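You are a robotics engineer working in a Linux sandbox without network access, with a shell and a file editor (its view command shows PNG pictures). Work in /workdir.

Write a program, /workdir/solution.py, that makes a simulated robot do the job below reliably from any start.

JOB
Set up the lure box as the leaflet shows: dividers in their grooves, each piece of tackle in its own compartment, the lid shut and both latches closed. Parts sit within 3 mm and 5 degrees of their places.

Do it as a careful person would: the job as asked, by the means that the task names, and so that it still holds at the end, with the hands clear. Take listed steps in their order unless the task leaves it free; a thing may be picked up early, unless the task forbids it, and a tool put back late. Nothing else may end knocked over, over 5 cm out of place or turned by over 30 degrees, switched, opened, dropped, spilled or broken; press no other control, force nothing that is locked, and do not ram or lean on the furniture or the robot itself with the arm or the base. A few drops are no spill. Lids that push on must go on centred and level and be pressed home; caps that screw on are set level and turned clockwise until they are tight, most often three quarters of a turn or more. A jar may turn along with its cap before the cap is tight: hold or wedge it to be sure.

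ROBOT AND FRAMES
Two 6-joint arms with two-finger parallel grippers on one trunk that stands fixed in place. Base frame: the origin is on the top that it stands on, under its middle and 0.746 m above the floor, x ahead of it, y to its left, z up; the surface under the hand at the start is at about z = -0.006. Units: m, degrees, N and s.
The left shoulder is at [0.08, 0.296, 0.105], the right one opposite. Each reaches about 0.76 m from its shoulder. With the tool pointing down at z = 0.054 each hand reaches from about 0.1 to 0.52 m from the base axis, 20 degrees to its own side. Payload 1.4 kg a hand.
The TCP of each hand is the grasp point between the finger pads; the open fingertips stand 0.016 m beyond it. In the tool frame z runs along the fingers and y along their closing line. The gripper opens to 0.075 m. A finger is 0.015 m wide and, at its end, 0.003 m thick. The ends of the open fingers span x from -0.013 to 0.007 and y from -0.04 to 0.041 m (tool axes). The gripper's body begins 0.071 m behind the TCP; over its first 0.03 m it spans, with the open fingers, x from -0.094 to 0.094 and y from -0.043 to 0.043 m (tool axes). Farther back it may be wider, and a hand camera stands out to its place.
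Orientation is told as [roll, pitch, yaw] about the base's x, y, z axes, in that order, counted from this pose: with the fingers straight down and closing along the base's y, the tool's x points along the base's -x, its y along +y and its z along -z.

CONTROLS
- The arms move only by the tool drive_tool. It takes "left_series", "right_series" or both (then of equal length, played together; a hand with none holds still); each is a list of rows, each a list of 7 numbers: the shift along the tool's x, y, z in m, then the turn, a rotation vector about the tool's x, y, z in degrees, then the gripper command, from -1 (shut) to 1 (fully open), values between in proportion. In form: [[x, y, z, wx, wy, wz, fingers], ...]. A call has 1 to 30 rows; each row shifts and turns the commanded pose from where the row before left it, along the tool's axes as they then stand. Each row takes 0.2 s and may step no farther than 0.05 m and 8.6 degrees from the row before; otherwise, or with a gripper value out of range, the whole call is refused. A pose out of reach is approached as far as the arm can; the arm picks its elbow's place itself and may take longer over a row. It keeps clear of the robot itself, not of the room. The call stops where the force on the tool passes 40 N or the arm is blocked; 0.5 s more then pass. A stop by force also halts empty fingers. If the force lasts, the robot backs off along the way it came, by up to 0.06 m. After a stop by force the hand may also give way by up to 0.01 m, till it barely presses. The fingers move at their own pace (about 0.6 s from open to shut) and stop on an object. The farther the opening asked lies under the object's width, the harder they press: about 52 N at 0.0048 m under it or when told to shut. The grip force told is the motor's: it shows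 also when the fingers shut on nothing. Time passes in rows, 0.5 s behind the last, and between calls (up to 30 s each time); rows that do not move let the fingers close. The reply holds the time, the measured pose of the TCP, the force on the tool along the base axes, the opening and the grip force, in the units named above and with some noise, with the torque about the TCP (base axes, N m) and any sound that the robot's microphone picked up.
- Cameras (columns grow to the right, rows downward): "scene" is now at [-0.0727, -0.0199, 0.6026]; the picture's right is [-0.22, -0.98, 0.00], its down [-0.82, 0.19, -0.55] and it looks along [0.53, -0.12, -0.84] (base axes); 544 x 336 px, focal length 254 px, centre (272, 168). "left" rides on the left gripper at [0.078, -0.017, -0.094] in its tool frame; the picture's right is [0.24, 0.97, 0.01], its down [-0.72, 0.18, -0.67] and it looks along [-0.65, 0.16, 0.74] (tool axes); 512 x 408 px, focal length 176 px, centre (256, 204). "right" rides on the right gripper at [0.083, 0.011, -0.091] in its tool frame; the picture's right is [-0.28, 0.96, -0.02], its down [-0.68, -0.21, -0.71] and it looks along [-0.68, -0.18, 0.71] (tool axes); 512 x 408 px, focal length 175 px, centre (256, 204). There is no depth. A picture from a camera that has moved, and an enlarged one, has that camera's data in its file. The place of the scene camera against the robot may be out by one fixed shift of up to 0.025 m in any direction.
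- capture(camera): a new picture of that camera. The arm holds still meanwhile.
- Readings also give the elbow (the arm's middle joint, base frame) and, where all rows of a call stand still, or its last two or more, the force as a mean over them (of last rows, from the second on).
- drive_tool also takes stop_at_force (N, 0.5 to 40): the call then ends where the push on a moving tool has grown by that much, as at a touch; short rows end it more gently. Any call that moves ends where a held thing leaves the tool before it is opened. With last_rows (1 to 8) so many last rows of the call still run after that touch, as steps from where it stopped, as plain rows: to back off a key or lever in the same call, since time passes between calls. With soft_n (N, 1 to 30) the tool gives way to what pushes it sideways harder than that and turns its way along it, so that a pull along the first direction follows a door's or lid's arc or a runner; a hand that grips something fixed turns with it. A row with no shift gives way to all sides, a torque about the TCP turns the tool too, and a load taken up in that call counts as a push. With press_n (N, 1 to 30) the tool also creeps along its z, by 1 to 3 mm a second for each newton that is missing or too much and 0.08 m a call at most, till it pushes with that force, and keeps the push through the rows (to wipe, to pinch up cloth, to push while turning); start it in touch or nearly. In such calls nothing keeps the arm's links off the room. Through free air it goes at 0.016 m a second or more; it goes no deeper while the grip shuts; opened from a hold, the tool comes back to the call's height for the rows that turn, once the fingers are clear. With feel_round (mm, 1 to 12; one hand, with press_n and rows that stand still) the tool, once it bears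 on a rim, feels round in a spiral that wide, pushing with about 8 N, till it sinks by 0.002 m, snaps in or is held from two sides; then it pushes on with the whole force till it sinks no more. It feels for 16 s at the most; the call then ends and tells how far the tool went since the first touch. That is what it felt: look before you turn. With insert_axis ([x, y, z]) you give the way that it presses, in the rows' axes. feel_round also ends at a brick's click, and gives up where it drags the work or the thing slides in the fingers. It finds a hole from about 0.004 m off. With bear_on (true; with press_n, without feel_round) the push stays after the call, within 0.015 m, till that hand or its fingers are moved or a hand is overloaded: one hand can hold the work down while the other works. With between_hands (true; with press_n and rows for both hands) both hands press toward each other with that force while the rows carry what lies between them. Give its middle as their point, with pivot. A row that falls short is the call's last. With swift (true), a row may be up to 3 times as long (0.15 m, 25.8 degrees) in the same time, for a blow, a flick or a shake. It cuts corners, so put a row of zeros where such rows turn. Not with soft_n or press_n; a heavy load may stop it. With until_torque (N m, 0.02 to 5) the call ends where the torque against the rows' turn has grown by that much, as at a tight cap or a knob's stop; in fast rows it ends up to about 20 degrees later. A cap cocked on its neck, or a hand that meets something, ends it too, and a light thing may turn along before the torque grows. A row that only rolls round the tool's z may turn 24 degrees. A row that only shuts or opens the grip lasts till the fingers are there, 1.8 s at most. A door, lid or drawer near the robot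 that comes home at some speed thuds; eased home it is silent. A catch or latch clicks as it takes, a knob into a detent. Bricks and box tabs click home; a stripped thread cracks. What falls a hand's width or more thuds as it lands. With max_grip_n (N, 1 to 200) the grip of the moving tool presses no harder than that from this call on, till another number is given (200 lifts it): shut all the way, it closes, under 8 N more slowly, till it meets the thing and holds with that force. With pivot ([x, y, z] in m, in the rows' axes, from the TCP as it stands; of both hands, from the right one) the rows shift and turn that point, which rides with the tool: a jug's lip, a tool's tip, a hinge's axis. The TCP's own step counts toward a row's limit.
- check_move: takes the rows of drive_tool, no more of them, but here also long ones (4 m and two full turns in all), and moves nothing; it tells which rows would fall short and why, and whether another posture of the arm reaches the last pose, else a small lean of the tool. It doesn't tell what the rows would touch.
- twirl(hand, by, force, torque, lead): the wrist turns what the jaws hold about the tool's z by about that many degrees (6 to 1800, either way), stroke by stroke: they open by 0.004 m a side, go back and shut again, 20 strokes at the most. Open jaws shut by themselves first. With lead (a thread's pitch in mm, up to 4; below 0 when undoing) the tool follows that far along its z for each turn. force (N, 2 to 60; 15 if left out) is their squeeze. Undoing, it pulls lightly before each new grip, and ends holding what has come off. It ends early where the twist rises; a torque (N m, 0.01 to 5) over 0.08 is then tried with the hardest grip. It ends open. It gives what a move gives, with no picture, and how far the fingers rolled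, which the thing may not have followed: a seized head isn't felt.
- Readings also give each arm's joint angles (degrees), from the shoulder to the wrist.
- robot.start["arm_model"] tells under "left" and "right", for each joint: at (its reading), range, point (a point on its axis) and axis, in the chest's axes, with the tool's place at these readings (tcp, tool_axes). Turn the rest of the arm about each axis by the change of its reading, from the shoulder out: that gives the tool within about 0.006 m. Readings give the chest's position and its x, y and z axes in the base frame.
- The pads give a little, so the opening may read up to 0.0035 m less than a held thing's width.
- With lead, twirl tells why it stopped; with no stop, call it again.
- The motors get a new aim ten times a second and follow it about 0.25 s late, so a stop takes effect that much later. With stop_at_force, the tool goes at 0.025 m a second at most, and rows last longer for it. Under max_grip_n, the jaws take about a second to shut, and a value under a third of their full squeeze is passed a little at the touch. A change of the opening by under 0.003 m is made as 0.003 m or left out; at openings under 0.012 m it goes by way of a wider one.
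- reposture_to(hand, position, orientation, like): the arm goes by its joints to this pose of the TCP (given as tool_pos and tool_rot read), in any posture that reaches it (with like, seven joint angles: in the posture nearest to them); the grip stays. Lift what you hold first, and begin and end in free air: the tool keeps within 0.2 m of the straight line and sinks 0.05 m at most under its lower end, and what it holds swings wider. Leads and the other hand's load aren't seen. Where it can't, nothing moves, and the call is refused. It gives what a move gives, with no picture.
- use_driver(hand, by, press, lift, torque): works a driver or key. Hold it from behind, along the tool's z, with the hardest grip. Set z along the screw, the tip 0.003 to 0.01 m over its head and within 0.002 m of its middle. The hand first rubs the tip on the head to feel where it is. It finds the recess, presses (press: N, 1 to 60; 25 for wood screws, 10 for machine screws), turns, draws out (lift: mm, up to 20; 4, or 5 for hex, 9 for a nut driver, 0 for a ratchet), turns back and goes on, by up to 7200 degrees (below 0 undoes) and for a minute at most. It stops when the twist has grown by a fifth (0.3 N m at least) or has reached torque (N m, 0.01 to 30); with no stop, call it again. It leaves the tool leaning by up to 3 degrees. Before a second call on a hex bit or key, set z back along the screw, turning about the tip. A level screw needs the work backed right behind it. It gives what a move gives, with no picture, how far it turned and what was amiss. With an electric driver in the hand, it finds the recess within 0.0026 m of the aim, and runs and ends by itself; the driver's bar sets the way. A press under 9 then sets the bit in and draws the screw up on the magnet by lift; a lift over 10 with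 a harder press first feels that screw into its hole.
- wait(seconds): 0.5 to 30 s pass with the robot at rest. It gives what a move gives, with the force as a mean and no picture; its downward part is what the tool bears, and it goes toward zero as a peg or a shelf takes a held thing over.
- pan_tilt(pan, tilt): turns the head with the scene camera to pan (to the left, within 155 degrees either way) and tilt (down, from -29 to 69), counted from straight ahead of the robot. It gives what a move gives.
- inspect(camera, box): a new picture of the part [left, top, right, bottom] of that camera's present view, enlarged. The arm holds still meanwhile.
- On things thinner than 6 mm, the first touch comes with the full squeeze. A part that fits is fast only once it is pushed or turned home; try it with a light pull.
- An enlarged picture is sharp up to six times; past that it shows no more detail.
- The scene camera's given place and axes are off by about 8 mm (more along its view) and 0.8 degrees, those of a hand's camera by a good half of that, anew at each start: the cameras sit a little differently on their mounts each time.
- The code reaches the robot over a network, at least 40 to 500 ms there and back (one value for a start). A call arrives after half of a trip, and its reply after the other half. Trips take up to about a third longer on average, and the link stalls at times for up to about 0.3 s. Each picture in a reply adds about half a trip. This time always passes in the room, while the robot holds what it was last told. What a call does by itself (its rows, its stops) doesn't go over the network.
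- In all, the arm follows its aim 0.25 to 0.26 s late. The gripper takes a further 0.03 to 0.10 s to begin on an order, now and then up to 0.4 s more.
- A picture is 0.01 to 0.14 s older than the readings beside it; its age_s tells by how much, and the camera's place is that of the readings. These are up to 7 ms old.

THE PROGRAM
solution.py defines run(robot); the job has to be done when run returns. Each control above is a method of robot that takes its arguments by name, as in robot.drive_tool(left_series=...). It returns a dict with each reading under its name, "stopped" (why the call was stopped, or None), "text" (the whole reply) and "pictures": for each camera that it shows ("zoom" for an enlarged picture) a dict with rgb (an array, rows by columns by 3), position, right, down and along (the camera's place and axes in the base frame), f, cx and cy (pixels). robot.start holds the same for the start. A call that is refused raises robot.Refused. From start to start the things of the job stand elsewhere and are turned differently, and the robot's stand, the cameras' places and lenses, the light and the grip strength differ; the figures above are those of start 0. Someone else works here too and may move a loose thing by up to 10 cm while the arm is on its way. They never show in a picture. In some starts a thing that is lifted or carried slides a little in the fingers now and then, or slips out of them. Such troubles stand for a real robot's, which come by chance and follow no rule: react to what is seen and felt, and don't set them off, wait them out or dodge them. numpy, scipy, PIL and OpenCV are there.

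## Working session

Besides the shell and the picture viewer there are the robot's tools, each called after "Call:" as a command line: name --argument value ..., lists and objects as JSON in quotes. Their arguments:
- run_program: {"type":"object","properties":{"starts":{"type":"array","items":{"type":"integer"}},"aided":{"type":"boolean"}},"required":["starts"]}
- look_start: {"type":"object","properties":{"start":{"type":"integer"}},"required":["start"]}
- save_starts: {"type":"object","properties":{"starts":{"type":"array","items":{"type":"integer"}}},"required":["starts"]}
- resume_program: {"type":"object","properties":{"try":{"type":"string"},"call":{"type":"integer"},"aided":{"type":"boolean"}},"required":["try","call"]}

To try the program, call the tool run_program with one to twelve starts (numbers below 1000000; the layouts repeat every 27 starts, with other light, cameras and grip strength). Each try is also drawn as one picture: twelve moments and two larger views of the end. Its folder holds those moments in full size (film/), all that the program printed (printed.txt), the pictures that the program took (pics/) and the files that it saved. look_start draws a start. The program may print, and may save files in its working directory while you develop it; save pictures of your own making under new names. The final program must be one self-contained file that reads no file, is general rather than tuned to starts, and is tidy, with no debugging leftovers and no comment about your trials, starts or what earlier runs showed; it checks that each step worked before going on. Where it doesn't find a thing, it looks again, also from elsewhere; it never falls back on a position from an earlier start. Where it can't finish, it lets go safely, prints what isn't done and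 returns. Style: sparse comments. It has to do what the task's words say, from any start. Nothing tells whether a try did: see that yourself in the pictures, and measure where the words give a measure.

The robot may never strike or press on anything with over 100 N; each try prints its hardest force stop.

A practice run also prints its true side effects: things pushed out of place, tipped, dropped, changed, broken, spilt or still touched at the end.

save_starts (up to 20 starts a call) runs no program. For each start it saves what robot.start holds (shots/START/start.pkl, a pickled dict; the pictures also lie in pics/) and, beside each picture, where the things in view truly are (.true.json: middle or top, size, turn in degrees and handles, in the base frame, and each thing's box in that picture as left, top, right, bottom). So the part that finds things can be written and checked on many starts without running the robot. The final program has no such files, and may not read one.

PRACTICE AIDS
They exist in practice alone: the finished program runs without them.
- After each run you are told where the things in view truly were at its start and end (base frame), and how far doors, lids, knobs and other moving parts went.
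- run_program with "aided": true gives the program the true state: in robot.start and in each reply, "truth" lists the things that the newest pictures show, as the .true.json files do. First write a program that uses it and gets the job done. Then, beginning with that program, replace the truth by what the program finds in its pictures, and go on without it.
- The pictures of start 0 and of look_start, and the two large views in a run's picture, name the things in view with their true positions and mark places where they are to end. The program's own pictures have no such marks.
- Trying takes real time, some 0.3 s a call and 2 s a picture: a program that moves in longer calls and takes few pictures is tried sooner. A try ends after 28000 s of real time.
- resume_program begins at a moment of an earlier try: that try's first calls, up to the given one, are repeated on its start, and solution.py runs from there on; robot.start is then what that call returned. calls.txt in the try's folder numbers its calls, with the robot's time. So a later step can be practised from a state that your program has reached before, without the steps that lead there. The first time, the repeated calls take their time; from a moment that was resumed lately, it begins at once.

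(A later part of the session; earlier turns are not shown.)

```bash
cd /workdir && cat dev/p3_lines.py dev/p4_rig.py
```

```text
# ---------------------------------------------------------------- straight edges

class Band:
    """Parallel straight edges that are searched for together.

    Each edge is (start, end, side, polarity): side points to where the picture is lighter,
    and polarity is how much an edge of the opposite sense still counts.
    """

    def __init__(self, *edges, blocks=(), weight=1.0, noise=0.00015):
        self.edges, self.blocks, self.weight, self.noise = edges, blocks, weight, noise

    def candidates(self, view, M, reach):
        """The band's two visible ends, their picture normal, and the best (score, end offsets in pixels)."""
        a, b = self.edges[0][:2]
        t = np.linspace(0, 1, int(np.clip(norm(np.subtract(b, a)) / 0.001, 20, 110)))[:, None]
        P = [np.array(e[0]) + t * np.subtract(e[1], e[0]) for e in self.edges]
        C = [apply(M, p) for p in P]
        seen = (C[0][:, 2] > 0.02) & ~behind(P[0], inv(M)[:3, 3], self.blocks)
        for c in C:
            seen &= view.shows(view.pixels(c), 3)
        if seen.sum() < 8:
            return None
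        uv, depth = view.pixels(C[0][seen]), C[0][seen, 2]
        length = norm(uv[-1] - uv[0])
        if length < 12:
            return None
        along = (uv[-1] - uv[0]) / length
        normal, s = np.array([along[1], -along[0]]), (uv - uv[0]) @ along / length
        scale = view.f / np.median(depth)
        far = max(1.5, reach * scale)
        step = min(0.5, far / 10)
        n, pad = int(far / step), int(2 / step)
        offsets = np.arange(-n - pad, n + pad + 1) * step
        score = 0
        for c, (_, _, side, polarity) in zip(C, self.edges):
            here = view.pixels(c[seen])
            sense = np.sign((view.pixels(c[seen][0] + 1e-4 * M[:3, :3] @ side) - here[0]) @ normal)
            line = here[:, None] + offsets[:, None] * normal
            rise = sample(view.logs, line + 0.7 * normal) - sample(view.logs, line - 0.7 * normal)
            rise = ndimage.uniform_filter1d(rise, 5, axis=0, mode='nearest') * sense
            light = rise.mean(2)
            g = np.hypot(np.where(light > 0, light, polarity * light), polarity * 2 * rise.std(2))
            top = ndimage.maximum_filter1d(g, 2 * pad + 1, axis=1) + 1e-6
            score = score + (g / top) ** 2 * top / (top + 0.06) * view.shows(line)
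        ends = np.arange(-n, n + 1, 1 + n // 40)
        grid = np.stack(np.meshgrid(ends, ends, indexing='ij'), -1).astype(np.float32)
        votes = sum(cv2.remap(row[None].astype(np.float32), grid @ np.float32([1 - k, k]) + np.float32(n + pad),
                              grid[..., 0] * 0, cv2.INTER_LINEAR) for row, k in zip(score, s))
        peaks = np.argwhere(votes == ndimage.maximum_filter(votes, 5))
        peaks = peaks[np.argsort(-votes[tuple(peaks.T)])[:4]]
        worth = self.weight * 2.5 * np.sqrt(length * len(s) / (np.ptp(np.flatnonzero(seen)) + 1))
        found = [(votes[tuple(p)] / len(s), ends[p] * step) for p in peaks]
        noise = np.hypot(0.2, self.noise * view.f / depth[[0, -1]])
        return P[0][seen][[0, -1]], normal, noise, worth, found


def fit_bands(sights, sigma, reach, x=None):
    """Fits parameters with the prior sigma (or a covariance) so that bands lie on their edges.

    A sight is (view, place, bands): place(x) is the model's pose in the camera, bands(eye) its edges.
    Returns x, its covariance and the mean strength of the edges (0 to 1).
    """
    prior = np.diag(np.square(sigma)) if np.ndim(sigma) == 1 else sigma
    x, cov, quality = np.zeros(len(prior)) if x is None else x, prior, 0.0
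    for far in (reach, max(0.001, reach / 4), 0.0007):
        beam, most = [(0.0, 0.0, -x, prior)], 1e-6
        for view, place, bands in sights:
            M, nearby = place(x), [place(x + d) for d in np.eye(len(x)) * 1e-6]
            for band in bands(inv(M)[:3, 3]):
                result = band.candidates(view, M, far)
                if result is None:
                    continue
                ends, normal, noise, worth, found = result
                J = np.array([(view.pixels(apply(N, ends)) - view.pixels(apply(M, ends))) @ normal for N in nearby]).T / 1e-6
                most += worth * len(band.edges)
                grown = [(cost - 0.2 * worth * len(band.edges), got, dx, C) for cost, got, dx, C in beam]
                for cost, got, dx, C in beam:
                    S = np.linalg.inv(J @ C @ J.T + np.diag(noise ** 2))
                    K = C @ J.T @ S
                    for score, offset in found:
                        miss = offset - J @ dx
                        grown.append((cost + miss @ S @ miss / 2 - worth * score, got + worth * score,
                                      dx + K @ miss, C - K @ J @ C))
                beam = sorted(grown, key=lambda h: h[0])[:24]
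        x, cov, quality = x + beam[0][2], beam[0][3], beam[0][1] / most
    return x, cov, quality


def block_edge(lo, hi, axis, sb, sc, eye, bevel, trim=0.003):
    """One rounded edge of a block as the eye sees it: start, end, outward direction, and which faces show."""
    b, c = (axis + 1) % 3, (axis + 2) % 3
    start, out = np.array(lo, float), np.zeros(3)
    start[b], start[c] = (hi if sb > 0 else lo)[b] - sb * bevel, (hi if sc > 0 else lo)[c] - sc * bevel
    faces = (eye[b] - start[b]) * sb > 0, (eye[c] - start[c]) * sc > 0
    out[[b, c]] = (eye[c] - start[c], start[b] - eye[b]) if faces[0] != faces[1] else (sb, sc)
    out = unit(out) * np.sign(out[b] * sb + out[c] * sc)
    start += bevel * out
    end = start.copy()
    start[axis], end[axis] = lo[axis] + trim, hi[axis] - trim
    return start, end, out, faces


def top_edge(lo, hi, axis, side, eye, bevel, trim=0.003):
    """A block's top edge along x or y: start, end, outward direction, and whether the side face shows."""
    start, end, out, faces = block_edge(lo, hi, axis, *((side, 1) if axis == 0 else (1, side)), eye, bevel, trim)
    return start, end, (side * np.eye(3)[1 - axis] if faces[axis] else out), faces[axis]


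BOX = np.array([0.135, 0.085, 0.045])
WALL, FLOOR, PITCH, ROW = 0.003, 0.004, 0.044, 0.04175
SIDES = ((0, -1), (1, -1), (1, 1), (0, 1))


def box_bands(eye):
    lo, hi = BOX * [-1, -1, 0], BOX
    bands = []
    for axis, side in SIDES:
        a, b = lo.copy(), hi.copy()
        (a if side > 0 else b)[1 - axis] = side * (BOX[1 - axis] - WALL)
        *outer, out, faced = top_edge(a, b, axis, side, eye, 0.0008)
        *inner, into, _ = top_edge(a, b, axis, -side, eye, 0.0008)
        bands.append(Band((*inner, -into, 0.3), (*outer, -out if faced else out, 0.4)))
    middle = [top_edge(lo * [1, 0, 1] - [0, WALL / 2, 0], hi * [1, 0, 1] + [0, WALL / 2, 0], 0, s, eye, 0.0008, 0.005)
              for s in (-1, 1)]
    bands.insert(1, Band(*[(a, b, -out, 0.3) for a, b, out, _ in middle]))
    return bands + foot_bands(eye)


def foot_bands(eye):
    edges = [block_edge(BOX * [-1, -1, 0], BOX, axis, *((side, -1) if axis == 0 else (-1, side)), eye, 0.0005)
             for axis, side in SIDES if eye[1 - axis] * side > BOX[1 - axis] + 0.1 * eye[2]]
    return [Band((a, b, out, 0.2), noise=0.0005) for a, b, out, _ in edges]


LID_TOP, LID_STRIP = 0.0485, 0.004


def shut_box_bands(eye):
    """The pale strip round the shut lid, and the box's foot."""
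    lo, hi = BOX * [-1, -1, 1], np.array([*BOX[:2], LID_TOP])
    bands = []
    for axis, side in SIDES:
        a, b = lo.copy(), hi.copy()
        (a if side > 0 else b)[1 - axis] = side * (BOX[1 - axis] - LID_STRIP)
        *outer, out, faced = top_edge(a, b, axis, side, eye, 0.0003)
        *inner, into, _ = top_edge(a, b, axis, -side, eye, 0.0003)
        bands.append(Band((*inner, -into, 0.1), (*outer, -out, 0.5), noise=0.0004))
    return bands + foot_bands(eye)

# ---------------------------------------------------------------- the robot: calibration, arms, cameras

class Trouble(Exception):
    """A step that did not work."""


BARRED = 'it would meet the robot'


class Calibration:
    """What is known of the box's pose and of the errors of the joints and cameras, refined picture by picture."""

    BOX, SCENE, ARM = slice(0, 4), slice(4, 13), {'left': slice(13, 33), 'right': slice(33, 53)}
    JITTER = np.array([0.08] * 6 + [0.0003] * 3 + [0.0015] * 3)

    def __init__(self, start):
        arm = [1.5] * 6 + [0.04, 0.06, 0.3] + [0.006] * 3 + [0.007] * 3 + [0.02] * 3 + [0.003, 0.006]
        self.cov = np.diag(np.square([0, 0, 0.007, 0] + [0.014] * 3 + [0.006] * 3 + [0.012] * 3 + arm + arm))
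        self.x, self.rough_box = np.zeros(len(self.cov)), pose([0, 0, -0.006])
        self.mount = {side: inv(fk(side, read_joints(start, side))) @ camera_pose(start['pictures'][side])
                      for side in ARM_BASE}
        # Amid the work the errors nearly cancel at the fingertips.
        for side, turn in (('left', -20), ('right', 20)):
            q = np.array([turn, 10.0, 95, 75, 0, 0])
            tips = np.array([self.tool(side, q, x)[:3, 3] for x in np.eye(len(self.x) + 1, len(self.x)) * 1e-6])
            J = (tips[:-1] - tips[-1]).T / 1e-6
            self.cov -= self.cov @ J.T @ np.linalg.inv(J @ self.cov @ J.T + np.eye(3) * 0.004 ** 2) @ J @ self.cov

    def box(self, x=None):
        b = (self.x if x is None else x)[self.BOX]
        return nudged(self.rough_box, [b[0], b[1], b[2], 0, 0, b[3]])

    def joint_errors(self, side, torques, x=None):
        a = (self.x if x is None else x)[self.ARM[side]]
        return a[:6] + np.r_[0, a[6:9], 0, 0] * torques + np.array([0, 0, 0, 0.18, 0.1, 0]) * np.tanh(torques / 0.1)

    def stand(self, side, x=None):
        """How the arm truly stands against its nominal place."""
        a = (self.x if x is None else x)[self.ARM[side]]
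        return nudged(pose(ARM_BASE[side]), [*a[15:19], a[19] - 0.015, 0]) @ pose(-ARM_BASE[side])

    def tool(self, side, q, x=None):
        return self.stand(side, x) @ fk(side, q + self.joint_errors(side, weight_torques(side, q), x))

    def hand_camera(self, side, x=None):
        return nudged(self.mount[side], (self.x if x is None else x)[self.ARM[side]][9:15])

    def camera(self, view, x=None, jitter=np.zeros(12)):
        x = self.x if x is None else x
        if view.camera == 'scene':
            s = x[self.SCENE]
            return nudged(shifted(view.told, s[:3]) @ nudged(pose(), s[3:]), jitter[6:])
        return nudged(self.tool(view.camera, view.q + jitter[:6], x) @ self.hand_camera(view.camera, x), jitter[6:])

    def reset_box(self, T):
        """Starts afresh from a rough pose; the table's height is kept."""
        free = [0, 1, 3]
        self.rough_box = pose([*T[:2, 3], self.rough_box[2, 3]], T[:3, :3])
        self.x[free], self.cov[free], self.cov[:, free] = 0, 0, 0
        self.loosen_box(0.05, 12)

    def move_box(self, T):
        self.x[[0, 1, 3]] += gap(self.box(), T)[[0, 1, 5]]

    def loosen_box(self, shift, turn):
        self.cov[self.BOX, self.BOX] += np.diag(np.square([shift, shift, 0, rad(turn)]))

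    def learn(self, view, place, bands, reach, least):
        """Takes in one picture of a known shape; place(x, jitter) is its pose in the camera."""
        n = len(self.x)
        prior = np.diag(np.r_[np.zeros(n), self.JITTER ** 2])
        prior[:n, :n] = self.cov
        step, cov, quality = fit_bands([(view, lambda y: place(self.x + y[:n], y[n:]), bands)], prior, reach)
        if quality > least:
            self.x, self.cov = self.x + step[:n], cov[:n, :n]
            view.T = self.camera(view, jitter=step[n:])
        return quality

    def learn_box(self, view, bands, reach, least=0.4):
        return self.learn(view, lambda x, jitter: inv(self.camera(view, x, jitter)) @ self.box(x), bands, reach, least)


class Space:
    """Where one arm is free to be, with its fingers opened to width and a load (balls in the tool's frame).

    Fingers and load may come nearer to the table, at the height floor, by dip.
    """

    frame, travel = Solids(FRAME), np.array([0.01, 0.01, 0.008, 0.005, 0.004, 0.0025])

    def __init__(self, arm, blocks, floor, width, load=None, dip=0.0):
        self.side, self.stand, self.shunned, self.solids = arm.side, arm.stand, arm.shunned, Solids(blocks)
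        parts = hand_parts(arm.side, width)
        tips = np.vstack(parts[:2] + ([] if load is None else [load]))
        self.hand = np.vstack([tips] + parts[2:4] + [p + [0, 0, 0, 0.002] for p in parts[4:]])
        self.floor = floor - dip * (np.arange(len(self.hand) + 3) < len(tips))

    def gaps(self, q):
        """The least distances to the room and to the robot itself."""
        T, (wrist, forearm, upper) = link_parts(self.side, q, self.stand)
        hand = np.vstack([moved(T, self.hand), wrist + [0, 0, 0, 0.005]])
        room = min((hand[:, 2] - hand[:, 3] - self.floor).min(), self.solids.clearance(hand))
        if room < -0.003:
            return room, 0.0
        a, d = upper[0, :3], upper[-1, :3] - upper[0, :3]
        nearest = a + np.clip((hand[:, :3] - a) @ d / (d @ d), 0, 1)[:, None] * d
        return (min(room, self.solids.clearance(np.vstack([forearm, upper[1:]])) - 0.005),
                min((norm(hand[:, :3] - nearest, axis=1) - hand[:, 3]).min() - 0.038, self.frame.clearance(hand),
                    self.frame.clearance(forearm), *(0.4 * norm((q - s) * self.travel) - 0.004 for s in self.shunned)))

    def clearance(self, q):
        room, own = self.gaps(q)
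        return min(room, own - 0.004)

    def passes(self, a, b, need):
        """Whether the straight way between two joint settings keeps need(q) clear."""
        length, s = np.abs(b - a) @ self.travel + 1e-9, 0.0
        while s < length:
            q = a + (b - a) * s / length
            room = self.clearance(q)
            if room < need(q):
                return False
            s += max(0.008, room)
        return True

    def route(self, a, b, margin=0.028):
        """Joint waypoints from a to b, or None. Near its ends the way may be as tight as they are."""
        ends = [(q, fk(self.side, q), self.clearance(q) - 0.002) for q in (a, b)]

        def need(q):
            p = fk(self.side, q)[:3, 3]
            return min(margin, *(room + 0.15 * norm(p - T[:3, 3]) for _, T, room in ends))

        if self.passes(a, b, need):
            return [a, b]
        rng = np.random.default_rng(1)
        trees = [[(a, None)], [(b, None)]]
        low = np.array([min(a[0], b[0]) - 25, -50, 40, 0, -50, -115])
        high = np.array([max(a[0], b[0]) + 25, 60, 130, 86, 50, 115])
        for turn in range(500):
            goal, tips = np.clip(rng.uniform(low, high), Q_LOW + 4, Q_HIGH - 4), [None, None]
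            for k in (turn % 2, 1 - turn % 2):
                node = min(trees[k], key=lambda n: np.abs(n[0] - goal) @ [2, 2, 2, 1, 1, 0.5])
                while node[0] is not goal:
                    d = goal - node[0]
                    q = goal if np.abs(d).max() <= 15 else node[0] + d * 15 / np.abs(d).max()
                    if not self.passes(q, node[0], need):
                        break
                    node = (q, node)
                    trees[k].append(node)
                tips[k], goal = node, node[0]
            if tips[0][0] is tips[1][0]:
                halves = [[], []]
                for half, node in zip(halves, tips):
                    while node:
                        half.append(node[0])
                        node = node[1]
                return self.shortened(halves[0][::-1] + halves[1][1:], need, rng)
        return None

    def shortened(self, way, need, rng):
        for _ in range(25):
            i, j = np.sort(rng.integers(len(way), size=2))
            if j > i + 1 and self.passes(way[i], way[j], need):
                way[i:j + 1] = np.linspace(way[i], way[j], j - i + 1)
        return way


class Arm:
    """One arm. Poses and joint angles are true ones; the errors of the readings and the friction are made up for."""

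    PLAY = np.array([0.18, 0.05, 0.0, 0.03, 0.08, 0.05])

    def __init__(self, rig, side):
        self.rig, self.side = rig, side
        self.command = read_pose(rig.reply, side)
        self.read = read_joints(rig.reply, side)
        self.aim, self.links, self.sense = self.read.copy(), self.read.copy(), np.zeros(6)
        self.opening, self.calibrated, self.shunned = OPEN, False, []
        self.parked = np.array([-125.0, 0, 65, 75, 0, 0] if side == 'right' else [self.read[0], -15, 70, 70, 0, 0])
        self.update(self.read)

    def update(self, read):
        self.read, self.width = read, self.rig.reply[self.side + '_gripper_width']
        self.links = np.clip(self.links, read - self.PLAY, read + self.PLAY)

    @property
    def q(self):
        return self.links + self.rig.known.joint_errors(self.side, weight_torques(self.side, self.links))

    @property
    def stand(self):
        return self.rig.known.stand(self.side)

    @property
    def T(self):
        return self.tool(self.q)

    @property
    def other(self):
        return self.rig.arms['left' if self.side == 'right' else 'right']

    def tool(self, q):
        return self.stand @ fk(self.side, q)

    def parts(self, q=None):
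        T, links = link_parts(self.side, self.q if q is None else q, self.stand)
        return [moved(T, part) for part in hand_parts(self.side, self.width)] + links

    def solve(self, T, margin=1.0):
        q = ik(self.side, inv(self.stand) @ T)
        if q is None:
            return None
        read = q - self.rig.known.joint_errors(self.side, np.array([0, 8, 5.5, 0.1, 0, 0]))
        return q if (read > Q_LOW + margin).all() and (read < Q_HIGH - margin).all() and read[2] > 21 + margin else None

    def aim_for(self, q, sense):
        """The joint command under which the arm, coming in these senses, rests at q."""
        torques = weight_torques(self.side, q)
        friction = np.array([0.4, 0.3, 0.2, 0.6, 0.5, 0.55]) + np.array([0, 0.1, 0.12, 0.35, 0.5, 0]) * np.abs(torques)
        sag = np.array([0, 0.02, 0.02, 0.3, 0.55, 0]) * torques
        return q - self.rig.known.joint_errors(self.side, torques) + sense * (friction + self.PLAY) - sag

    def rows(self, poses):
        """Rows for these poses, rounded as the robot rounds them, and the commands before and after each."""
        rows, commands = [], [self.command]
        for T in poses:
            D = inv(commands[-1]) @ T
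            shift, turn = D[:3, 3].round(4), deg(rotvec(D[:3, :3])).round(2)
            rows.append(np.r_[shift, turn, 2 * self.opening / OPEN - 1].tolist())
            commands.append(commands[-1] @ pose(shift, rot(rad(turn))))
        return {self.side + '_series': rows}, commands

    def barred(self, poses):
        """Whether the robot's own guard would stop the arm on this way. That posture is shunned from then on."""
        short = re.search(r'fall short: rows? (\d+)', self.rig.call('check_move', **self.rows(poses)[0])['text'])
        if short:
            log('BARRED', self.rig.robot.last_text[:200])
            self.shun(poses[int(short.group(1)) - 1])
        return bool(short)

    def shun(self, command):
        q = ik(self.side, command)
        if q is not None:
            self.shunned.append(q + self.q - self.read)

    def send(self, aims, step=0.04, rest=1, **options):
        """Drives through joint commands. Returns why the call was stopped, or None."""
        poses, visited, last, before = [], [], self.aim, self.command
        for aim in aims:
            aim = np.clip(aim, np.maximum(Q_LOW + 0.1, [-180, -180, 18, -180, -180, -180]), Q_HIGH - 0.1)
            for n in range(1, 400):
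                part = [fk(self.side, q) for q in np.linspace(last, aim, n + 1)[1:]]
                moves = np.array([gap(A, B) for A, B in zip([before] + part, part)])
                if norm(moves[:, :3], axis=1).max() < step and deg(norm(moves[:, 3:], axis=1)).max() < min(8.3, step * 300):
                    break
            poses, visited = poses + part, visited + list(np.linspace(last, aim, n + 1)[1:])
            last, before = aim, part[-1]
        poses += [before] * rest
        space = Space(self, [around(part) for part in self.other.parts()], -1.0, OPEN)
        tight = any(min(space.gaps(q)) < 0.035 for q in visited[::-2])
        for first in range(0, len(poses), 30):
            batch = poses[first:first + 30]
            if tight and self.barred(batch):
                self.aim = visited[min(first, len(visited)) - 1] if first else self.aim
                return BARRED
            rows, commands = self.rows(batch)
            reply = self.rig.call('drive_tool', **rows, **options)
            short = re.search(r'arm can: rows? (\d+).*?short by ([\d.]+) m and ([\d.]+)', reply['text'])
            if reply['stopped']:
                self.command, self.aim, self.sense = read_pose(reply, self.side), self.read.copy(), np.zeros(6)
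                return reply['stopped']
            if short:
                log('SHORT', short.group(0))
                A, B = commands[int(short.group(1)) - 1:][:2]
                left = (float(short.group(2)) + 0.1 * rad(float(short.group(3)))) / (norm(gap(A, B).reshape(2, 3), axis=1) @ [1, 0.1] + 1e-6)
                self.command, self.aim, self.sense = nudged(A, gap(A, B) * max(0, 1 - left)), self.read.copy(), np.zeros(6)
                self.shun(B)
                return BARRED
            self.command = commands[-1]
        self.aim = last
        return None

    def follow(self, way, step=0.04, **options):
        aims, last = [], self.q
        for q in way:
            going = np.abs(q - last) > 0.06
            self.sense = np.where(going, np.sign(q - last), self.sense)
            last = np.where(going, q, last)
            aims.append(self.aim_for(q, self.sense))
        return self.send(aims, step, **options)

    def glide(self, *poses, step=0.01, start=None, **options):
        """Moves along straight lines through these poses, as far as they are in reach."""
        way = []
        for A, B in zip((self.T if start is None else start,) + poses, poses):
            move = gap(A, B)
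            n = int(max(norm(move[:3]) / 0.008, deg(norm(move[3:])) / 3)) + 1
            way += [self.solve(nudged(A, move * k / n), -3.0) for k in range(1, n + 1)]
        return self.follow(list(itertools.takewhile(lambda q: q is not None, way)), step, **options)

    def settle(self, T, within=0.0007, tries=5):
        """Works off what the friction has left of a move. Returns the distance that remains."""
        for attempt in range(tries + 1):
            miss = gap(self.T, T)
            if attempt == tries or (norm(miss[:3]) < within and norm(miss[3:]) < within * 15):
                return norm(miss[:3])
            weight = np.array([1, 1, 1, 0.08, 0.08, 0.08])
            J = jacobian(self.side, self.q) * weight[:, None]
            moving = np.ones(6, bool)
            for least in (0.05, 0.1, None):
                turn = np.linalg.solve((J * moving).T @ (J * moving) + np.eye(6) * 0.0004 ** 2, (J * moving).T @ (weight * miss))
                if least:
                    moving &= np.abs(turn) > least
            sense = np.where(moving, np.sign(turn), self.sense)
            usual = self.aim_for(self.q + turn, sense)
            aim = np.where(sense == self.sense, np.clip(self.aim + turn, usual - 0.7, usual + 0.7), usual - 0.15 * sense)
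            self.sense = sense
            if self.send([aim]):
                return norm(gap(self.T, T)[:3])

    def set_fingers(self, opening, force=None):
        self.opening = float(np.clip(opening, 0, OPEN))
        self.send([], rest=1, **({} if force is None else {'max_grip_n': force}))
        for _ in range(3):
            before = self.width
            if abs(before - self.opening) < 0.001:
                break
            self.send([], rest=2)
            if abs(self.width - before) < 0.0005:
                break

    def has(self, thing):
        return self.opening == 0 and max(0.0006, 0.7 * thing.width - 0.002) < self.width < 1.2 * thing.width + 0.002


class Rig:
    def __init__(self, robot):
        self.robot, self.reply = robot, robot.start
        self.known = Calibration(robot.start)
        self.arms = {side: Arm(self, side) for side in ('right', 'left')}
        self.lenses = dict(robot.start['pictures'])
        self.able, self.sounds = list(self.arms.values()), []

    def call(self, name, **arguments):
        reply = getattr(self.robot, name)(**arguments)
        if reply.get('heard'):
            self.sounds.append(str(reply['heard']))
        if 'right_tool_pos' in reply:
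            self.reply = reply
            for arm in self.arms.values():
                arm.update(read_joints(reply, arm.side))
        return reply

    def view(self, camera, pic, white=None):
        view = View(pic, None)
        view.camera, view.told = camera, camera_pose(pic)
        if camera != 'scene':
            arm = self.arms[camera]
            arm.update(joints_near(camera, arm.read, view.told @ inv(self.known.mount[camera]), 0.5))
            view.q = arm.links
        view.T = self.known.camera(view)
        for side, arm in self.arms.items():
            for k, part in enumerate(arm.parts()):
                if side != camera or k != 6:
                    view.hide(part, 0.002 if side == camera and k < 6 else 0.008)
        for solid in FRAME:
            view.hide(corners(solid))
        view.white = table_colour(view) if white is None else white
        return view

    def wide(self, camera):
        self.lenses[camera] = self.call('capture', camera=camera)['pictures'][camera]
        return self.view(camera, self.lenses[camera])

    def turn_head(self, pan, tilt):
        self.call('pan_tilt', pan=float(np.clip(pan, -150, 150)), tilt=float(np.clip(tilt, 0, 68)))
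        return self.wide('scene')

    def close_up(self, whole, points, tiles=1):
        """An enlarged picture of these points in the latest wide view, put together from up to so many tiles."""
        left, top, w, h = cv2.boundingRect(whole.paint(np.zeros_like(whole.hidden), points))
        span, middle = np.array([w, h]), np.array([left + w / 2, top + h / 2])
        grids = [np.array([i, j]) for i in (1, 2, 3) for j in (1, 2, 3) if i * j <= tiles]
        grid = min(grids, key=lambda g: max(1 / 6, ((span / g + 2) / whole.size).max()) * g.prod() ** 0.15)
        share = max(((span / grid + 2) / whole.size).max(), 1 / 6)
        if min(w, h) < 2 or share > 0.85:
            return whole
        size = np.round(whole.size * share).astype(int)
        total = np.minimum((size - 2) * grid + 2, whole.size)
        corner = np.clip(np.round(middle - total / 2), 0, whole.size - total).astype(int)
        mosaic = None
        for i, j in np.ndindex(*grid):
            at = corner + (total - size) * [i, j] // np.maximum(grid - 1, 1)
            tile = self.call('inspect', camera=whole.camera, box=np.r_[at, at + size].tolist())['pictures']['zoom']
            gain = (whole.rgb[at[1]:at[1] + size[1], at[0]:at[0] + size[0]].mean((0, 1)) + 1) / (np.mean(tile['rgb'], (0, 1)) + 1)
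            if mosaic is None:
                shape = tuple((total * tile['f'] / whole.f).astype(int))
                mosaic = dict(tile, rgb=np.zeros(shape[::-1] + (3,), np.float32))
            A = np.float32([[1, 0, mosaic['cx'] - tile['cx']], [0, 1, mosaic['cy'] - tile['cy']]])
            here = cv2.warpAffine(np.ones(tile['rgb'].shape[:2], np.float32), A, shape) > 0.01
            mosaic['rgb'][here] = cv2.warpAffine(np.float32(tile['rgb'] * gain), A, shape, borderMode=cv2.BORDER_REPLICATE)[here]
        view = self.view(whole.camera, mosaic, whole.white)
        view.T = whole.T @ inv(whole.told) @ view.told
        return view
```

```bash
cd /workdir && cat dev/p5_find.py dev/p5_match.py
```

```text
# ---------------------------------------------------------------- colours

HUES = {'red': (3, 11), 'orange': (29, 13), 'yellow': (51, 9), 'blue': (218, 17), 'purple': (268, 20), 'pink': (332, 15)}


def ramp(x, a, b):
    return np.clip((x - a) / (b - a), 0, 1)


def table_colour(view):
    """The colour of the table top: that of the lighter, plain and pale parts of the picture."""
    rgb, grey = view.rgb[::3, ::3], cv2.blur(view.grey, (3, 3))[::3, ::3]
    uv = np.dstack(np.meshgrid(np.arange(0, view.size[0], 3), np.arange(0, view.size[1], 3)))
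    plain = ndimage.maximum_filter(grey, 3) < 1.12 * ndimage.minimum_filter(grey, 3) + 3
    good = plain & (view.hidden[::3, ::3] == 0) & (rgb.min(2) > 0.6 * rgb.max(2)) & (view.rays(uv)[..., 2] < -0.4)
    good = good if good.sum() > 30 else np.ones_like(good)
    return np.median(rgb[good & (grey >= 0.65 * np.percentile(grey[good], 90))], axis=0) + 1


def layer(view, name):
    """How much each pixel has the named colour or look, mostly from 0 to 1. The table counts as white."""
    if name not in view.layers:
        view.layers[name] = np.float32(new_layer(view, name))
    return view.layers[name]


def new_layer(view, name):
    if name == 'hsv':
        return cv2.cvtColor(np.float32((cv2.GaussianBlur(view.rgb, (0, 0), 0.7) + 3) / view.white), cv2.COLOR_RGB2HSV)
    hue, saturation, light = cv2.split(layer(view, 'hsv'))

    def near(middle, width):
        return ramp(np.abs(wrap(hue - middle)), 1.4 * width, 0.7 * width)

    if name in HUES:
        return near(*HUES[name]) * ramp(saturation, *((0.15, 0.4) if 180 < HUES[name][0] < 300 else (0.28, 0.55))) * ramp(light, 0.12, 0.3)
    if name == 'green':
        return near(155, 35) * ramp(saturation, 0.07, 0.14) * ramp(saturation, 0.55, 0.4) * ramp(light, 0.95, 0.7)
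    if name == 'olive':
        return near(80, 28) * ramp(saturation, 0.2, 0.35)
    if name == 'wood':
        return near(30, 18) * ramp(saturation, 0.1, 0.2) * ramp(saturation, 0.65, 0.52)
    if name == 'pale':
        return ramp(saturation, 0.25, 0.16) * ramp(light, 0.35, 0.5)
    if name == 'light':
        return np.log(np.clip(light, 0.2, 2))
    if name == 'busy':
        rough = cv2.morphologyEx(cv2.GaussianBlur(layer(view, 'light'), (0, 0), view.f / 600), cv2.MORPH_GRADIENT,
                                 np.ones((int(view.f / 120) * 2 + 1,) * 2))
        return ramp(rough, 0.12, 0.25)
    if name == 'plain':
        return layer(view, 'pale') * (1 - layer(view, 'busy'))
    if name == 'slats':
        return layer(view, 'busy') * np.maximum(layer(view, 'pale'), layer(view, 'wood'))
    if name == 'ridge':
        ridge = layer(view, 'light') - cv2.GaussianBlur(layer(view, 'light'), (0, 0), view.f / 250)
        return np.tanh(8 * ridge) - layer(view, 'wood')
    raise KeyError(name)


# ---------------------------------------------------------------- searching with marks

def lattice(xs, ys, zs):
    return np.stack(np.meshgrid(xs, ys, zs, indexing='ij'), -1).reshape(-1, 3).astype(float)


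def ring(radius, z, n=12):
    a = np.arange(n) * 2 * np.pi / n
    return np.c_[radius * np.cos(a), radius * np.sin(a), np.full(n, z)]


def gather(views, name, P, unseen=0.0):
    """A layer's mean value at points of the scene over the views that show them."""
    total, count = np.zeros(P.shape[:-1]), np.zeros(P.shape[:-1])
    for view in views:
        uv = np.clip(view.project(P), -9, 9999)
        seen = view.shows(uv)
        total += sample(layer(view, name), uv) * seen
        count += seen
    return np.where(count > 0, total / np.maximum(count, 1), unseen)


def seeds(views, name, z, allowed, most=500):
    """Points at the height z where the views have this look."""
    P = np.vstack([view.on_level(np.argwhere((layer(view, name) > 0.5) & (view.hidden == 0))[:, ::-1], z) for view in views])
    P = P[allowed(P)]
    for cell in (0.003, 0.006, 0.012, 0.024, 0.048):
        P = P[np.unique(np.round(P[:, :2] / cell) @ [1, 1e4], return_index=True)[1]]
        if len(P) <= most:
            break
    return P


def spot(views, score, starts, z, turns, size, anchor=(0, 0), spread=0.01):
    """The pose on the table z that scores best, and its score.

    score(read) rates many poses at once; read(layer, points, unseen) gives the layer at points of the thing.
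    The search begins with the thing's anchor at each of the starts, in so many turns.
    """
    rng = np.random.default_rng(0)

    def placed(X, points):
        c, s = np.cos(X[:, 2:]), np.sin(X[:, 2:])
        x, y = points[:, 0] - anchor[0], points[:, 1] - anchor[1]
        return np.dstack([X[:, :1] + c * x - s * y, X[:, 1:2] + s * x + c * y, 0 * c + z + points[:, 2]])

    if not len(starts):
        return None, -1.0
    X = np.repeat(np.asarray(starts, float), turns, axis=0)
    X[:, 2] = (np.arange(len(X)) + np.repeat(rng.random(len(starts)), turns)) * 2 * np.pi / turns * (turns > 1)
    step = np.array([spread, spread, min(np.pi / turns, 2 * spread / size) * (turns > 1)])
    for keep in (60, 40, 25, 15, 10, 6, 4, 3, 1):
        values = score(lambda name, points, unseen=0.0: gather(views, name, placed(X, points), unseen))
        best = X[np.argsort(-values)[:keep]]
        X = np.vstack([best, best[np.arange(360) % len(best)] + rng.normal(size=(360, 3)) * step])
        step *= 0.68
    return pose(placed(best, np.zeros((1, 3)))[0, 0], rz(deg(best[0, 2]))), values.max()


def box_score(read):
    """A dark green oblong with two orange latches at its front."""
    inside = lattice(np.linspace(-0.128, 0.128, 7), np.linspace(-0.078, 0.078, 5), [0.003, 0.043])
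    outside = np.vstack([lattice([-0.16, 0.16], [-0.06, 0, 0.06], [0.02]), lattice([-0.12, -0.04, 0.04, 0.12], [-0.11, 0.11], [0.02])])
    latches = lattice([-0.085, -0.065, 0.065, 0.085], [-0.098, -0.11], [0.028])
    return read('green', inside, 0.35).mean(1) - 0.6 * read('green', outside, 0.1).mean(1) + 0.4 * read('orange', latches, 0.3).mean(1)


def wall_score(read):
    along = np.linspace(-0.8, 0.8, 40)
    return (read('olive', lattice(along, [0.012, 0.05], [0])) * read('pale', lattice(along, [-0.012, -0.05], [0]))).mean(1)


LEAFLET = pose(R=rx(-31.3))
LEAFLET_SIZE = (0.218, 0.302)
LEAFLET_PANELS = np.array([[-106, 51, 50, 29, 100], [103, 49, 52, 33, 100], [-160, 207, 22, 14, 100], [48, 210, 50, 24, 55],
                           [-56, 141, 43, 25, 45], [49, 141, 43, 25, 40], [-160, 118, 22, 13, 50], [-57, 207, 22, 13, 50],
                           [152, 208, 22, 13, 50], [-65, 287, 142, 9, 50]]) / 1000


def leaflet_score(read):
    """The likeness to a white card with the leaflet's dark panels."""
    P = lattice(np.linspace(-0.228, 0.228, 24), [0], np.linspace(0.007, 0.311, 17))
    x, z, wide, high, dark = LEAFLET_PANELS.T
    shade = ((abs(P[:, :1] - x) < wide) & (abs(P[:, 2:] - z) < high)) @ dark + 0.04 * (abs(P[:, ::2]) > LEAFLET_SIZE).any(1)
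    light = read('light', apply(LEAFLET, P), np.nan)
    seen = np.isfinite(light)
    count = seen.sum(1, keepdims=True) + 1e-6
    light = (np.nan_to_num(light) - np.nansum(light, 1, keepdims=True) / count) * seen
    return -unit(light) @ unit(shade - shade.mean())


RACK = np.array([0.1, 0.03, 0.018])
SLOTS = (np.arange(6) - 2.5) * 0.034
DIVIDER = np.array([0.0015, 0.0395, 0.039])
SLOT_FLOOR = 0.006


def rack_score(read):
    """A patch of pale slats and wood on the plain table."""
    inside = lattice(np.linspace(-0.09, 0.09, 10), [-0.03, -0.01, 0.01, 0.03], [0.015, 0.04])
    outside = np.vstack([lattice([-0.15, 0.15], [-0.03, 0, 0.03], [0.02]), lattice(SLOTS, [-0.075, 0.075], [0.02])])
    return (read('slats', inside, 0.3).mean(1) + 0.6 * read('plain', outside, 0.6).mean(1) +
            np.minimum(read('wood', inside).mean(1), 0.15) - 0.6)


def slots_score(read):
    """The light top edges of six dividers."""
    top = SLOT_FLOOR + DIVIDER[2]
    edges = read('ridge', lattice(SLOTS, np.linspace(-0.034, 0.034, 7), [top - 0.001]))
    beyond = read('ridge', lattice(SLOTS, [-0.046, 0.046], [top - 0.001]))
    ends, past = (read('wood', lattice([-x, x], [-0.02, 0, 0.02], [RACK[2]]), 0.3) for x in (0.094, 0.125))
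    return edges.mean(1) - 0.3 * beyond.mean(1) + 0.5 * (ends - past).mean(1) + rack_score(read)


def round_score(colour, radius, z):
    def score(read):
        inside = np.vstack([ring(0.8 * radius, z), ring(0.4 * radius, z, 5)])
        around_it = ring(1.5 * radius + 0.004, z, 16)
        return (read(colour, inside, 0.3).mean(1) - 3 * read(colour, around_it).mean(1) -
                0.4 * (1 - read('pale', ring(radius + 0.028, 0.01), 0.8).mean(1)))
    return score


def bait_score(colour):
    def score(read):
        flanks = np.vstack([lattice([-0.02, -0.007, 0.007, 0.02], [-0.02, 0.02], [0.009]), lattice([-0.041, 0.041], [0], [0.009])])
        bare = 0.4 * (1 - read('pale', flanks * [1.4, 1.7, 1], 0.8).mean(1))
        if colour != 'white':
            body = np.vstack([lattice(np.linspace(-0.028, 0.028, 9), [0], [0.01]), lattice([-0.012, 0, 0.012], [-0.006, 0.006], [0.01])])
            return read(colour, body, 0.3).mean(1) - 1.5 * read(colour, flanks).mean(1) - bare
        head = read('red', lattice([-0.026, -0.021], [-0.004, 0, 0.004], [0.01]), 0.2).mean(1)
        along = np.linspace(-0.011, 0.021, 5)
        body, sides = lattice(along, [-0.002, 0.002], [0.012]), lattice(along, [-0.013, 0.013], [0.006])
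        relief = np.clip(read('light', body) - read('light', sides), -0.3, 0.3).mean(1)
        return head * (0.3 + 0.4 * read('pale', body, 0.5).mean(1) + 1.5 * relief) - 2 * read('red', np.vstack([flanks, sides])).mean(1) - bare
    return score


# ---------------------------------------------------------------- matching outlines

class Shape:
    """Points along the edges of a convex solid. Its tint names a layer that is stronger inside than around it."""

    def __init__(self, points, tint=None):
        self.points, self.tint, hull, rows = points, tint, ConvexHull(points), []
        for i, k in np.argwhere(hull.neighbors > np.arange(len(hull.neighbors))[:, None]):
            faces = hull.equations[[i, hull.neighbors[i, k]], :3]
            a, b = points[np.delete(hull.simplices[i], k)]
            if faces[0] @ faces[1] < 0.9999:
                n = max(1, int((75 if len(points) < 20 else 35) * np.sqrt(norm(b - a))))
                rows += [[a + (b - a) * (j + 0.5) / n, unit(b - a), *faces] for j in range(n)]
        self.edges = np.array(rows)

    def seen(self, view, T, screens):
        """The edge points that the view shows, and what each asks of the edge field."""
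        P, along, one, other = self.edges.transpose(1, 0, 2)
        sight = unit(apply(inv(T), view.T[:3, 3]) - P)
        facing = (sight * one).sum(1) > 0, (sight * other).sum(1) > 0
        rim = facing[0] != facing[1]
        keep = rim | (facing[0] & ((one * other).sum(1) < 0.92))
        W = apply(T, P[keep])
        keep[keep] = view.shows(np.clip(view.project(W), -9, 9999), 2) & ~behind(W + 0.003 * unit(view.T[:3, 3] - W), view.T[:3, 3], screens)
        out = np.cross(along, sight)[keep]
        out *= np.sign((out * (one + other)[keep]).sum(1))[:, None]
        x, y = unit((out @ T[:3, :3].T @ view.T[:3, :3])[:, :2]).T
        share = rim[keep] * (0.6 if self.tint else 0.0)
        weight = norm(out, axis=1) * np.where(rim[keep], 1, 0.6)
        return P[keep], np.c_[(1 - share) * (x * x - y * y), (1 - share) * 2 * x * y, -share * x, -share * y] * weight[:, None], weight.sum()


def edge_field(view, tint, blur):
    """For each pixel, the direction of the edges near it (as a doubled angle) and the slope of a layer."""
    def slope(image):
        return [cv2.Sobel(image, -1, 1 - k, k) / 8 for k in (0, 1)]

    if (tint, blur) not in view.layers:
        if blur:
            field = cv2.GaussianBlur(edge_field(view, tint, 0), (0, 0), blur) * np.float32(np.hypot(1, blur / 1.3))
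        else:
            x, y = slope(view.logs)
            power = (x * x + y * y).mean(2)
            total = power + 6 * np.median(power) + 0.006 ** 2 + 0.25 * cv2.dilate(power, np.ones((5, 5)))
            u, v = slope(layer(view, tint or 'light'))
            steep = cv2.dilate(np.hypot(u, v), np.ones((5, 5))) + 0.04
            field = np.dstack([1.25 * (x * x - y * y).mean(2) / total, 2.5 * (x * y).mean(2) / total, u / steep, v / steep])
        view.layers[tint, blur] = field
    return view.layers[tint, blur]


def match(views, parts, T, sigma, screens=(), pivot=(0, 0, 0)):
    """Fits the outlines of parts, each (shape, pose in the thing), for a thing that is near T.

    sigma is the doubt about T: shifts along and turns about its own axes at the pivot.
    Returns the pose and how well the edges agree (up to 1).
    """
    rng, sigma, P0 = np.random.default_rng(0), np.asarray(sigma, float), pose(pivot)
    mean, cov = np.zeros(6), np.eye(6) * 1.7
    span = np.vstack([corners(block(T @ at, s.points.min(0), s.points.max(0))) for s, at in parts])
    views = [view.cropped(np.c_[span, np.full(len(span), 0.012 + 3 * sigma[:3].max())]) for view in views]
    for count in [320] + [160] * 21 + [1]:
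        X = mean + rng.normal(size=(count, 6)) @ np.linalg.cholesky(cov).T * (np.arange(count) > 0)[:, None]
        poses = np.tile(np.eye(4), (count, 1, 1))
        poses[:, :3, 3], poses[:, :3, :3] = (X * sigma)[:, :3], Rotation.from_rotvec((X * sigma)[:, 3:]).as_matrix()
        poses = T @ P0 @ poses @ inv(P0)
        hiding = list(screens) + [block(poses[0] @ at, s.points.min(0), s.points.max(0)) for s, at in parts if len(s.points) < 20]
        value, quality = -(X * X).sum(1) / 2, []
        for view in views:
            M, got, most = np.float32(inv(view.T) @ poses), 0.0, 1e-6
            for shape, at in parts:
                P, wanted, weight = shape.seen(view, poses[0] @ at, hiding if len(parts) > 1 else screens)
                if len(P):
                    uv = view.pixels(np.float32(apply(at, P)) @ M[:, :3, :3].transpose(0, 2, 1) + M[:, None, :3, 3])
                    blur = 2 ** int(np.clip(np.log2(0.5 * np.median(norm(uv.std(0), axis=1)) + 1e-6), 0, 4))
                    got, most = got + (sample(edge_field(view, shape.tint, blur), uv) * wanted).sum((1, 2)), most + weight
            value = value + 40 * got / max(most, 40)
            quality += [got[0] / most] if most > 15 else []
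        best = X[np.argsort(-value)[:20]]
        cov = 0.35 * cov + 0.6 * (best - mean).T @ (best - mean) / len(best)
        mean = np.average(best, axis=0, weights=1 / np.arange(3, 3 + len(best)))
    return poses[0], np.mean(quality or [0.0])
```

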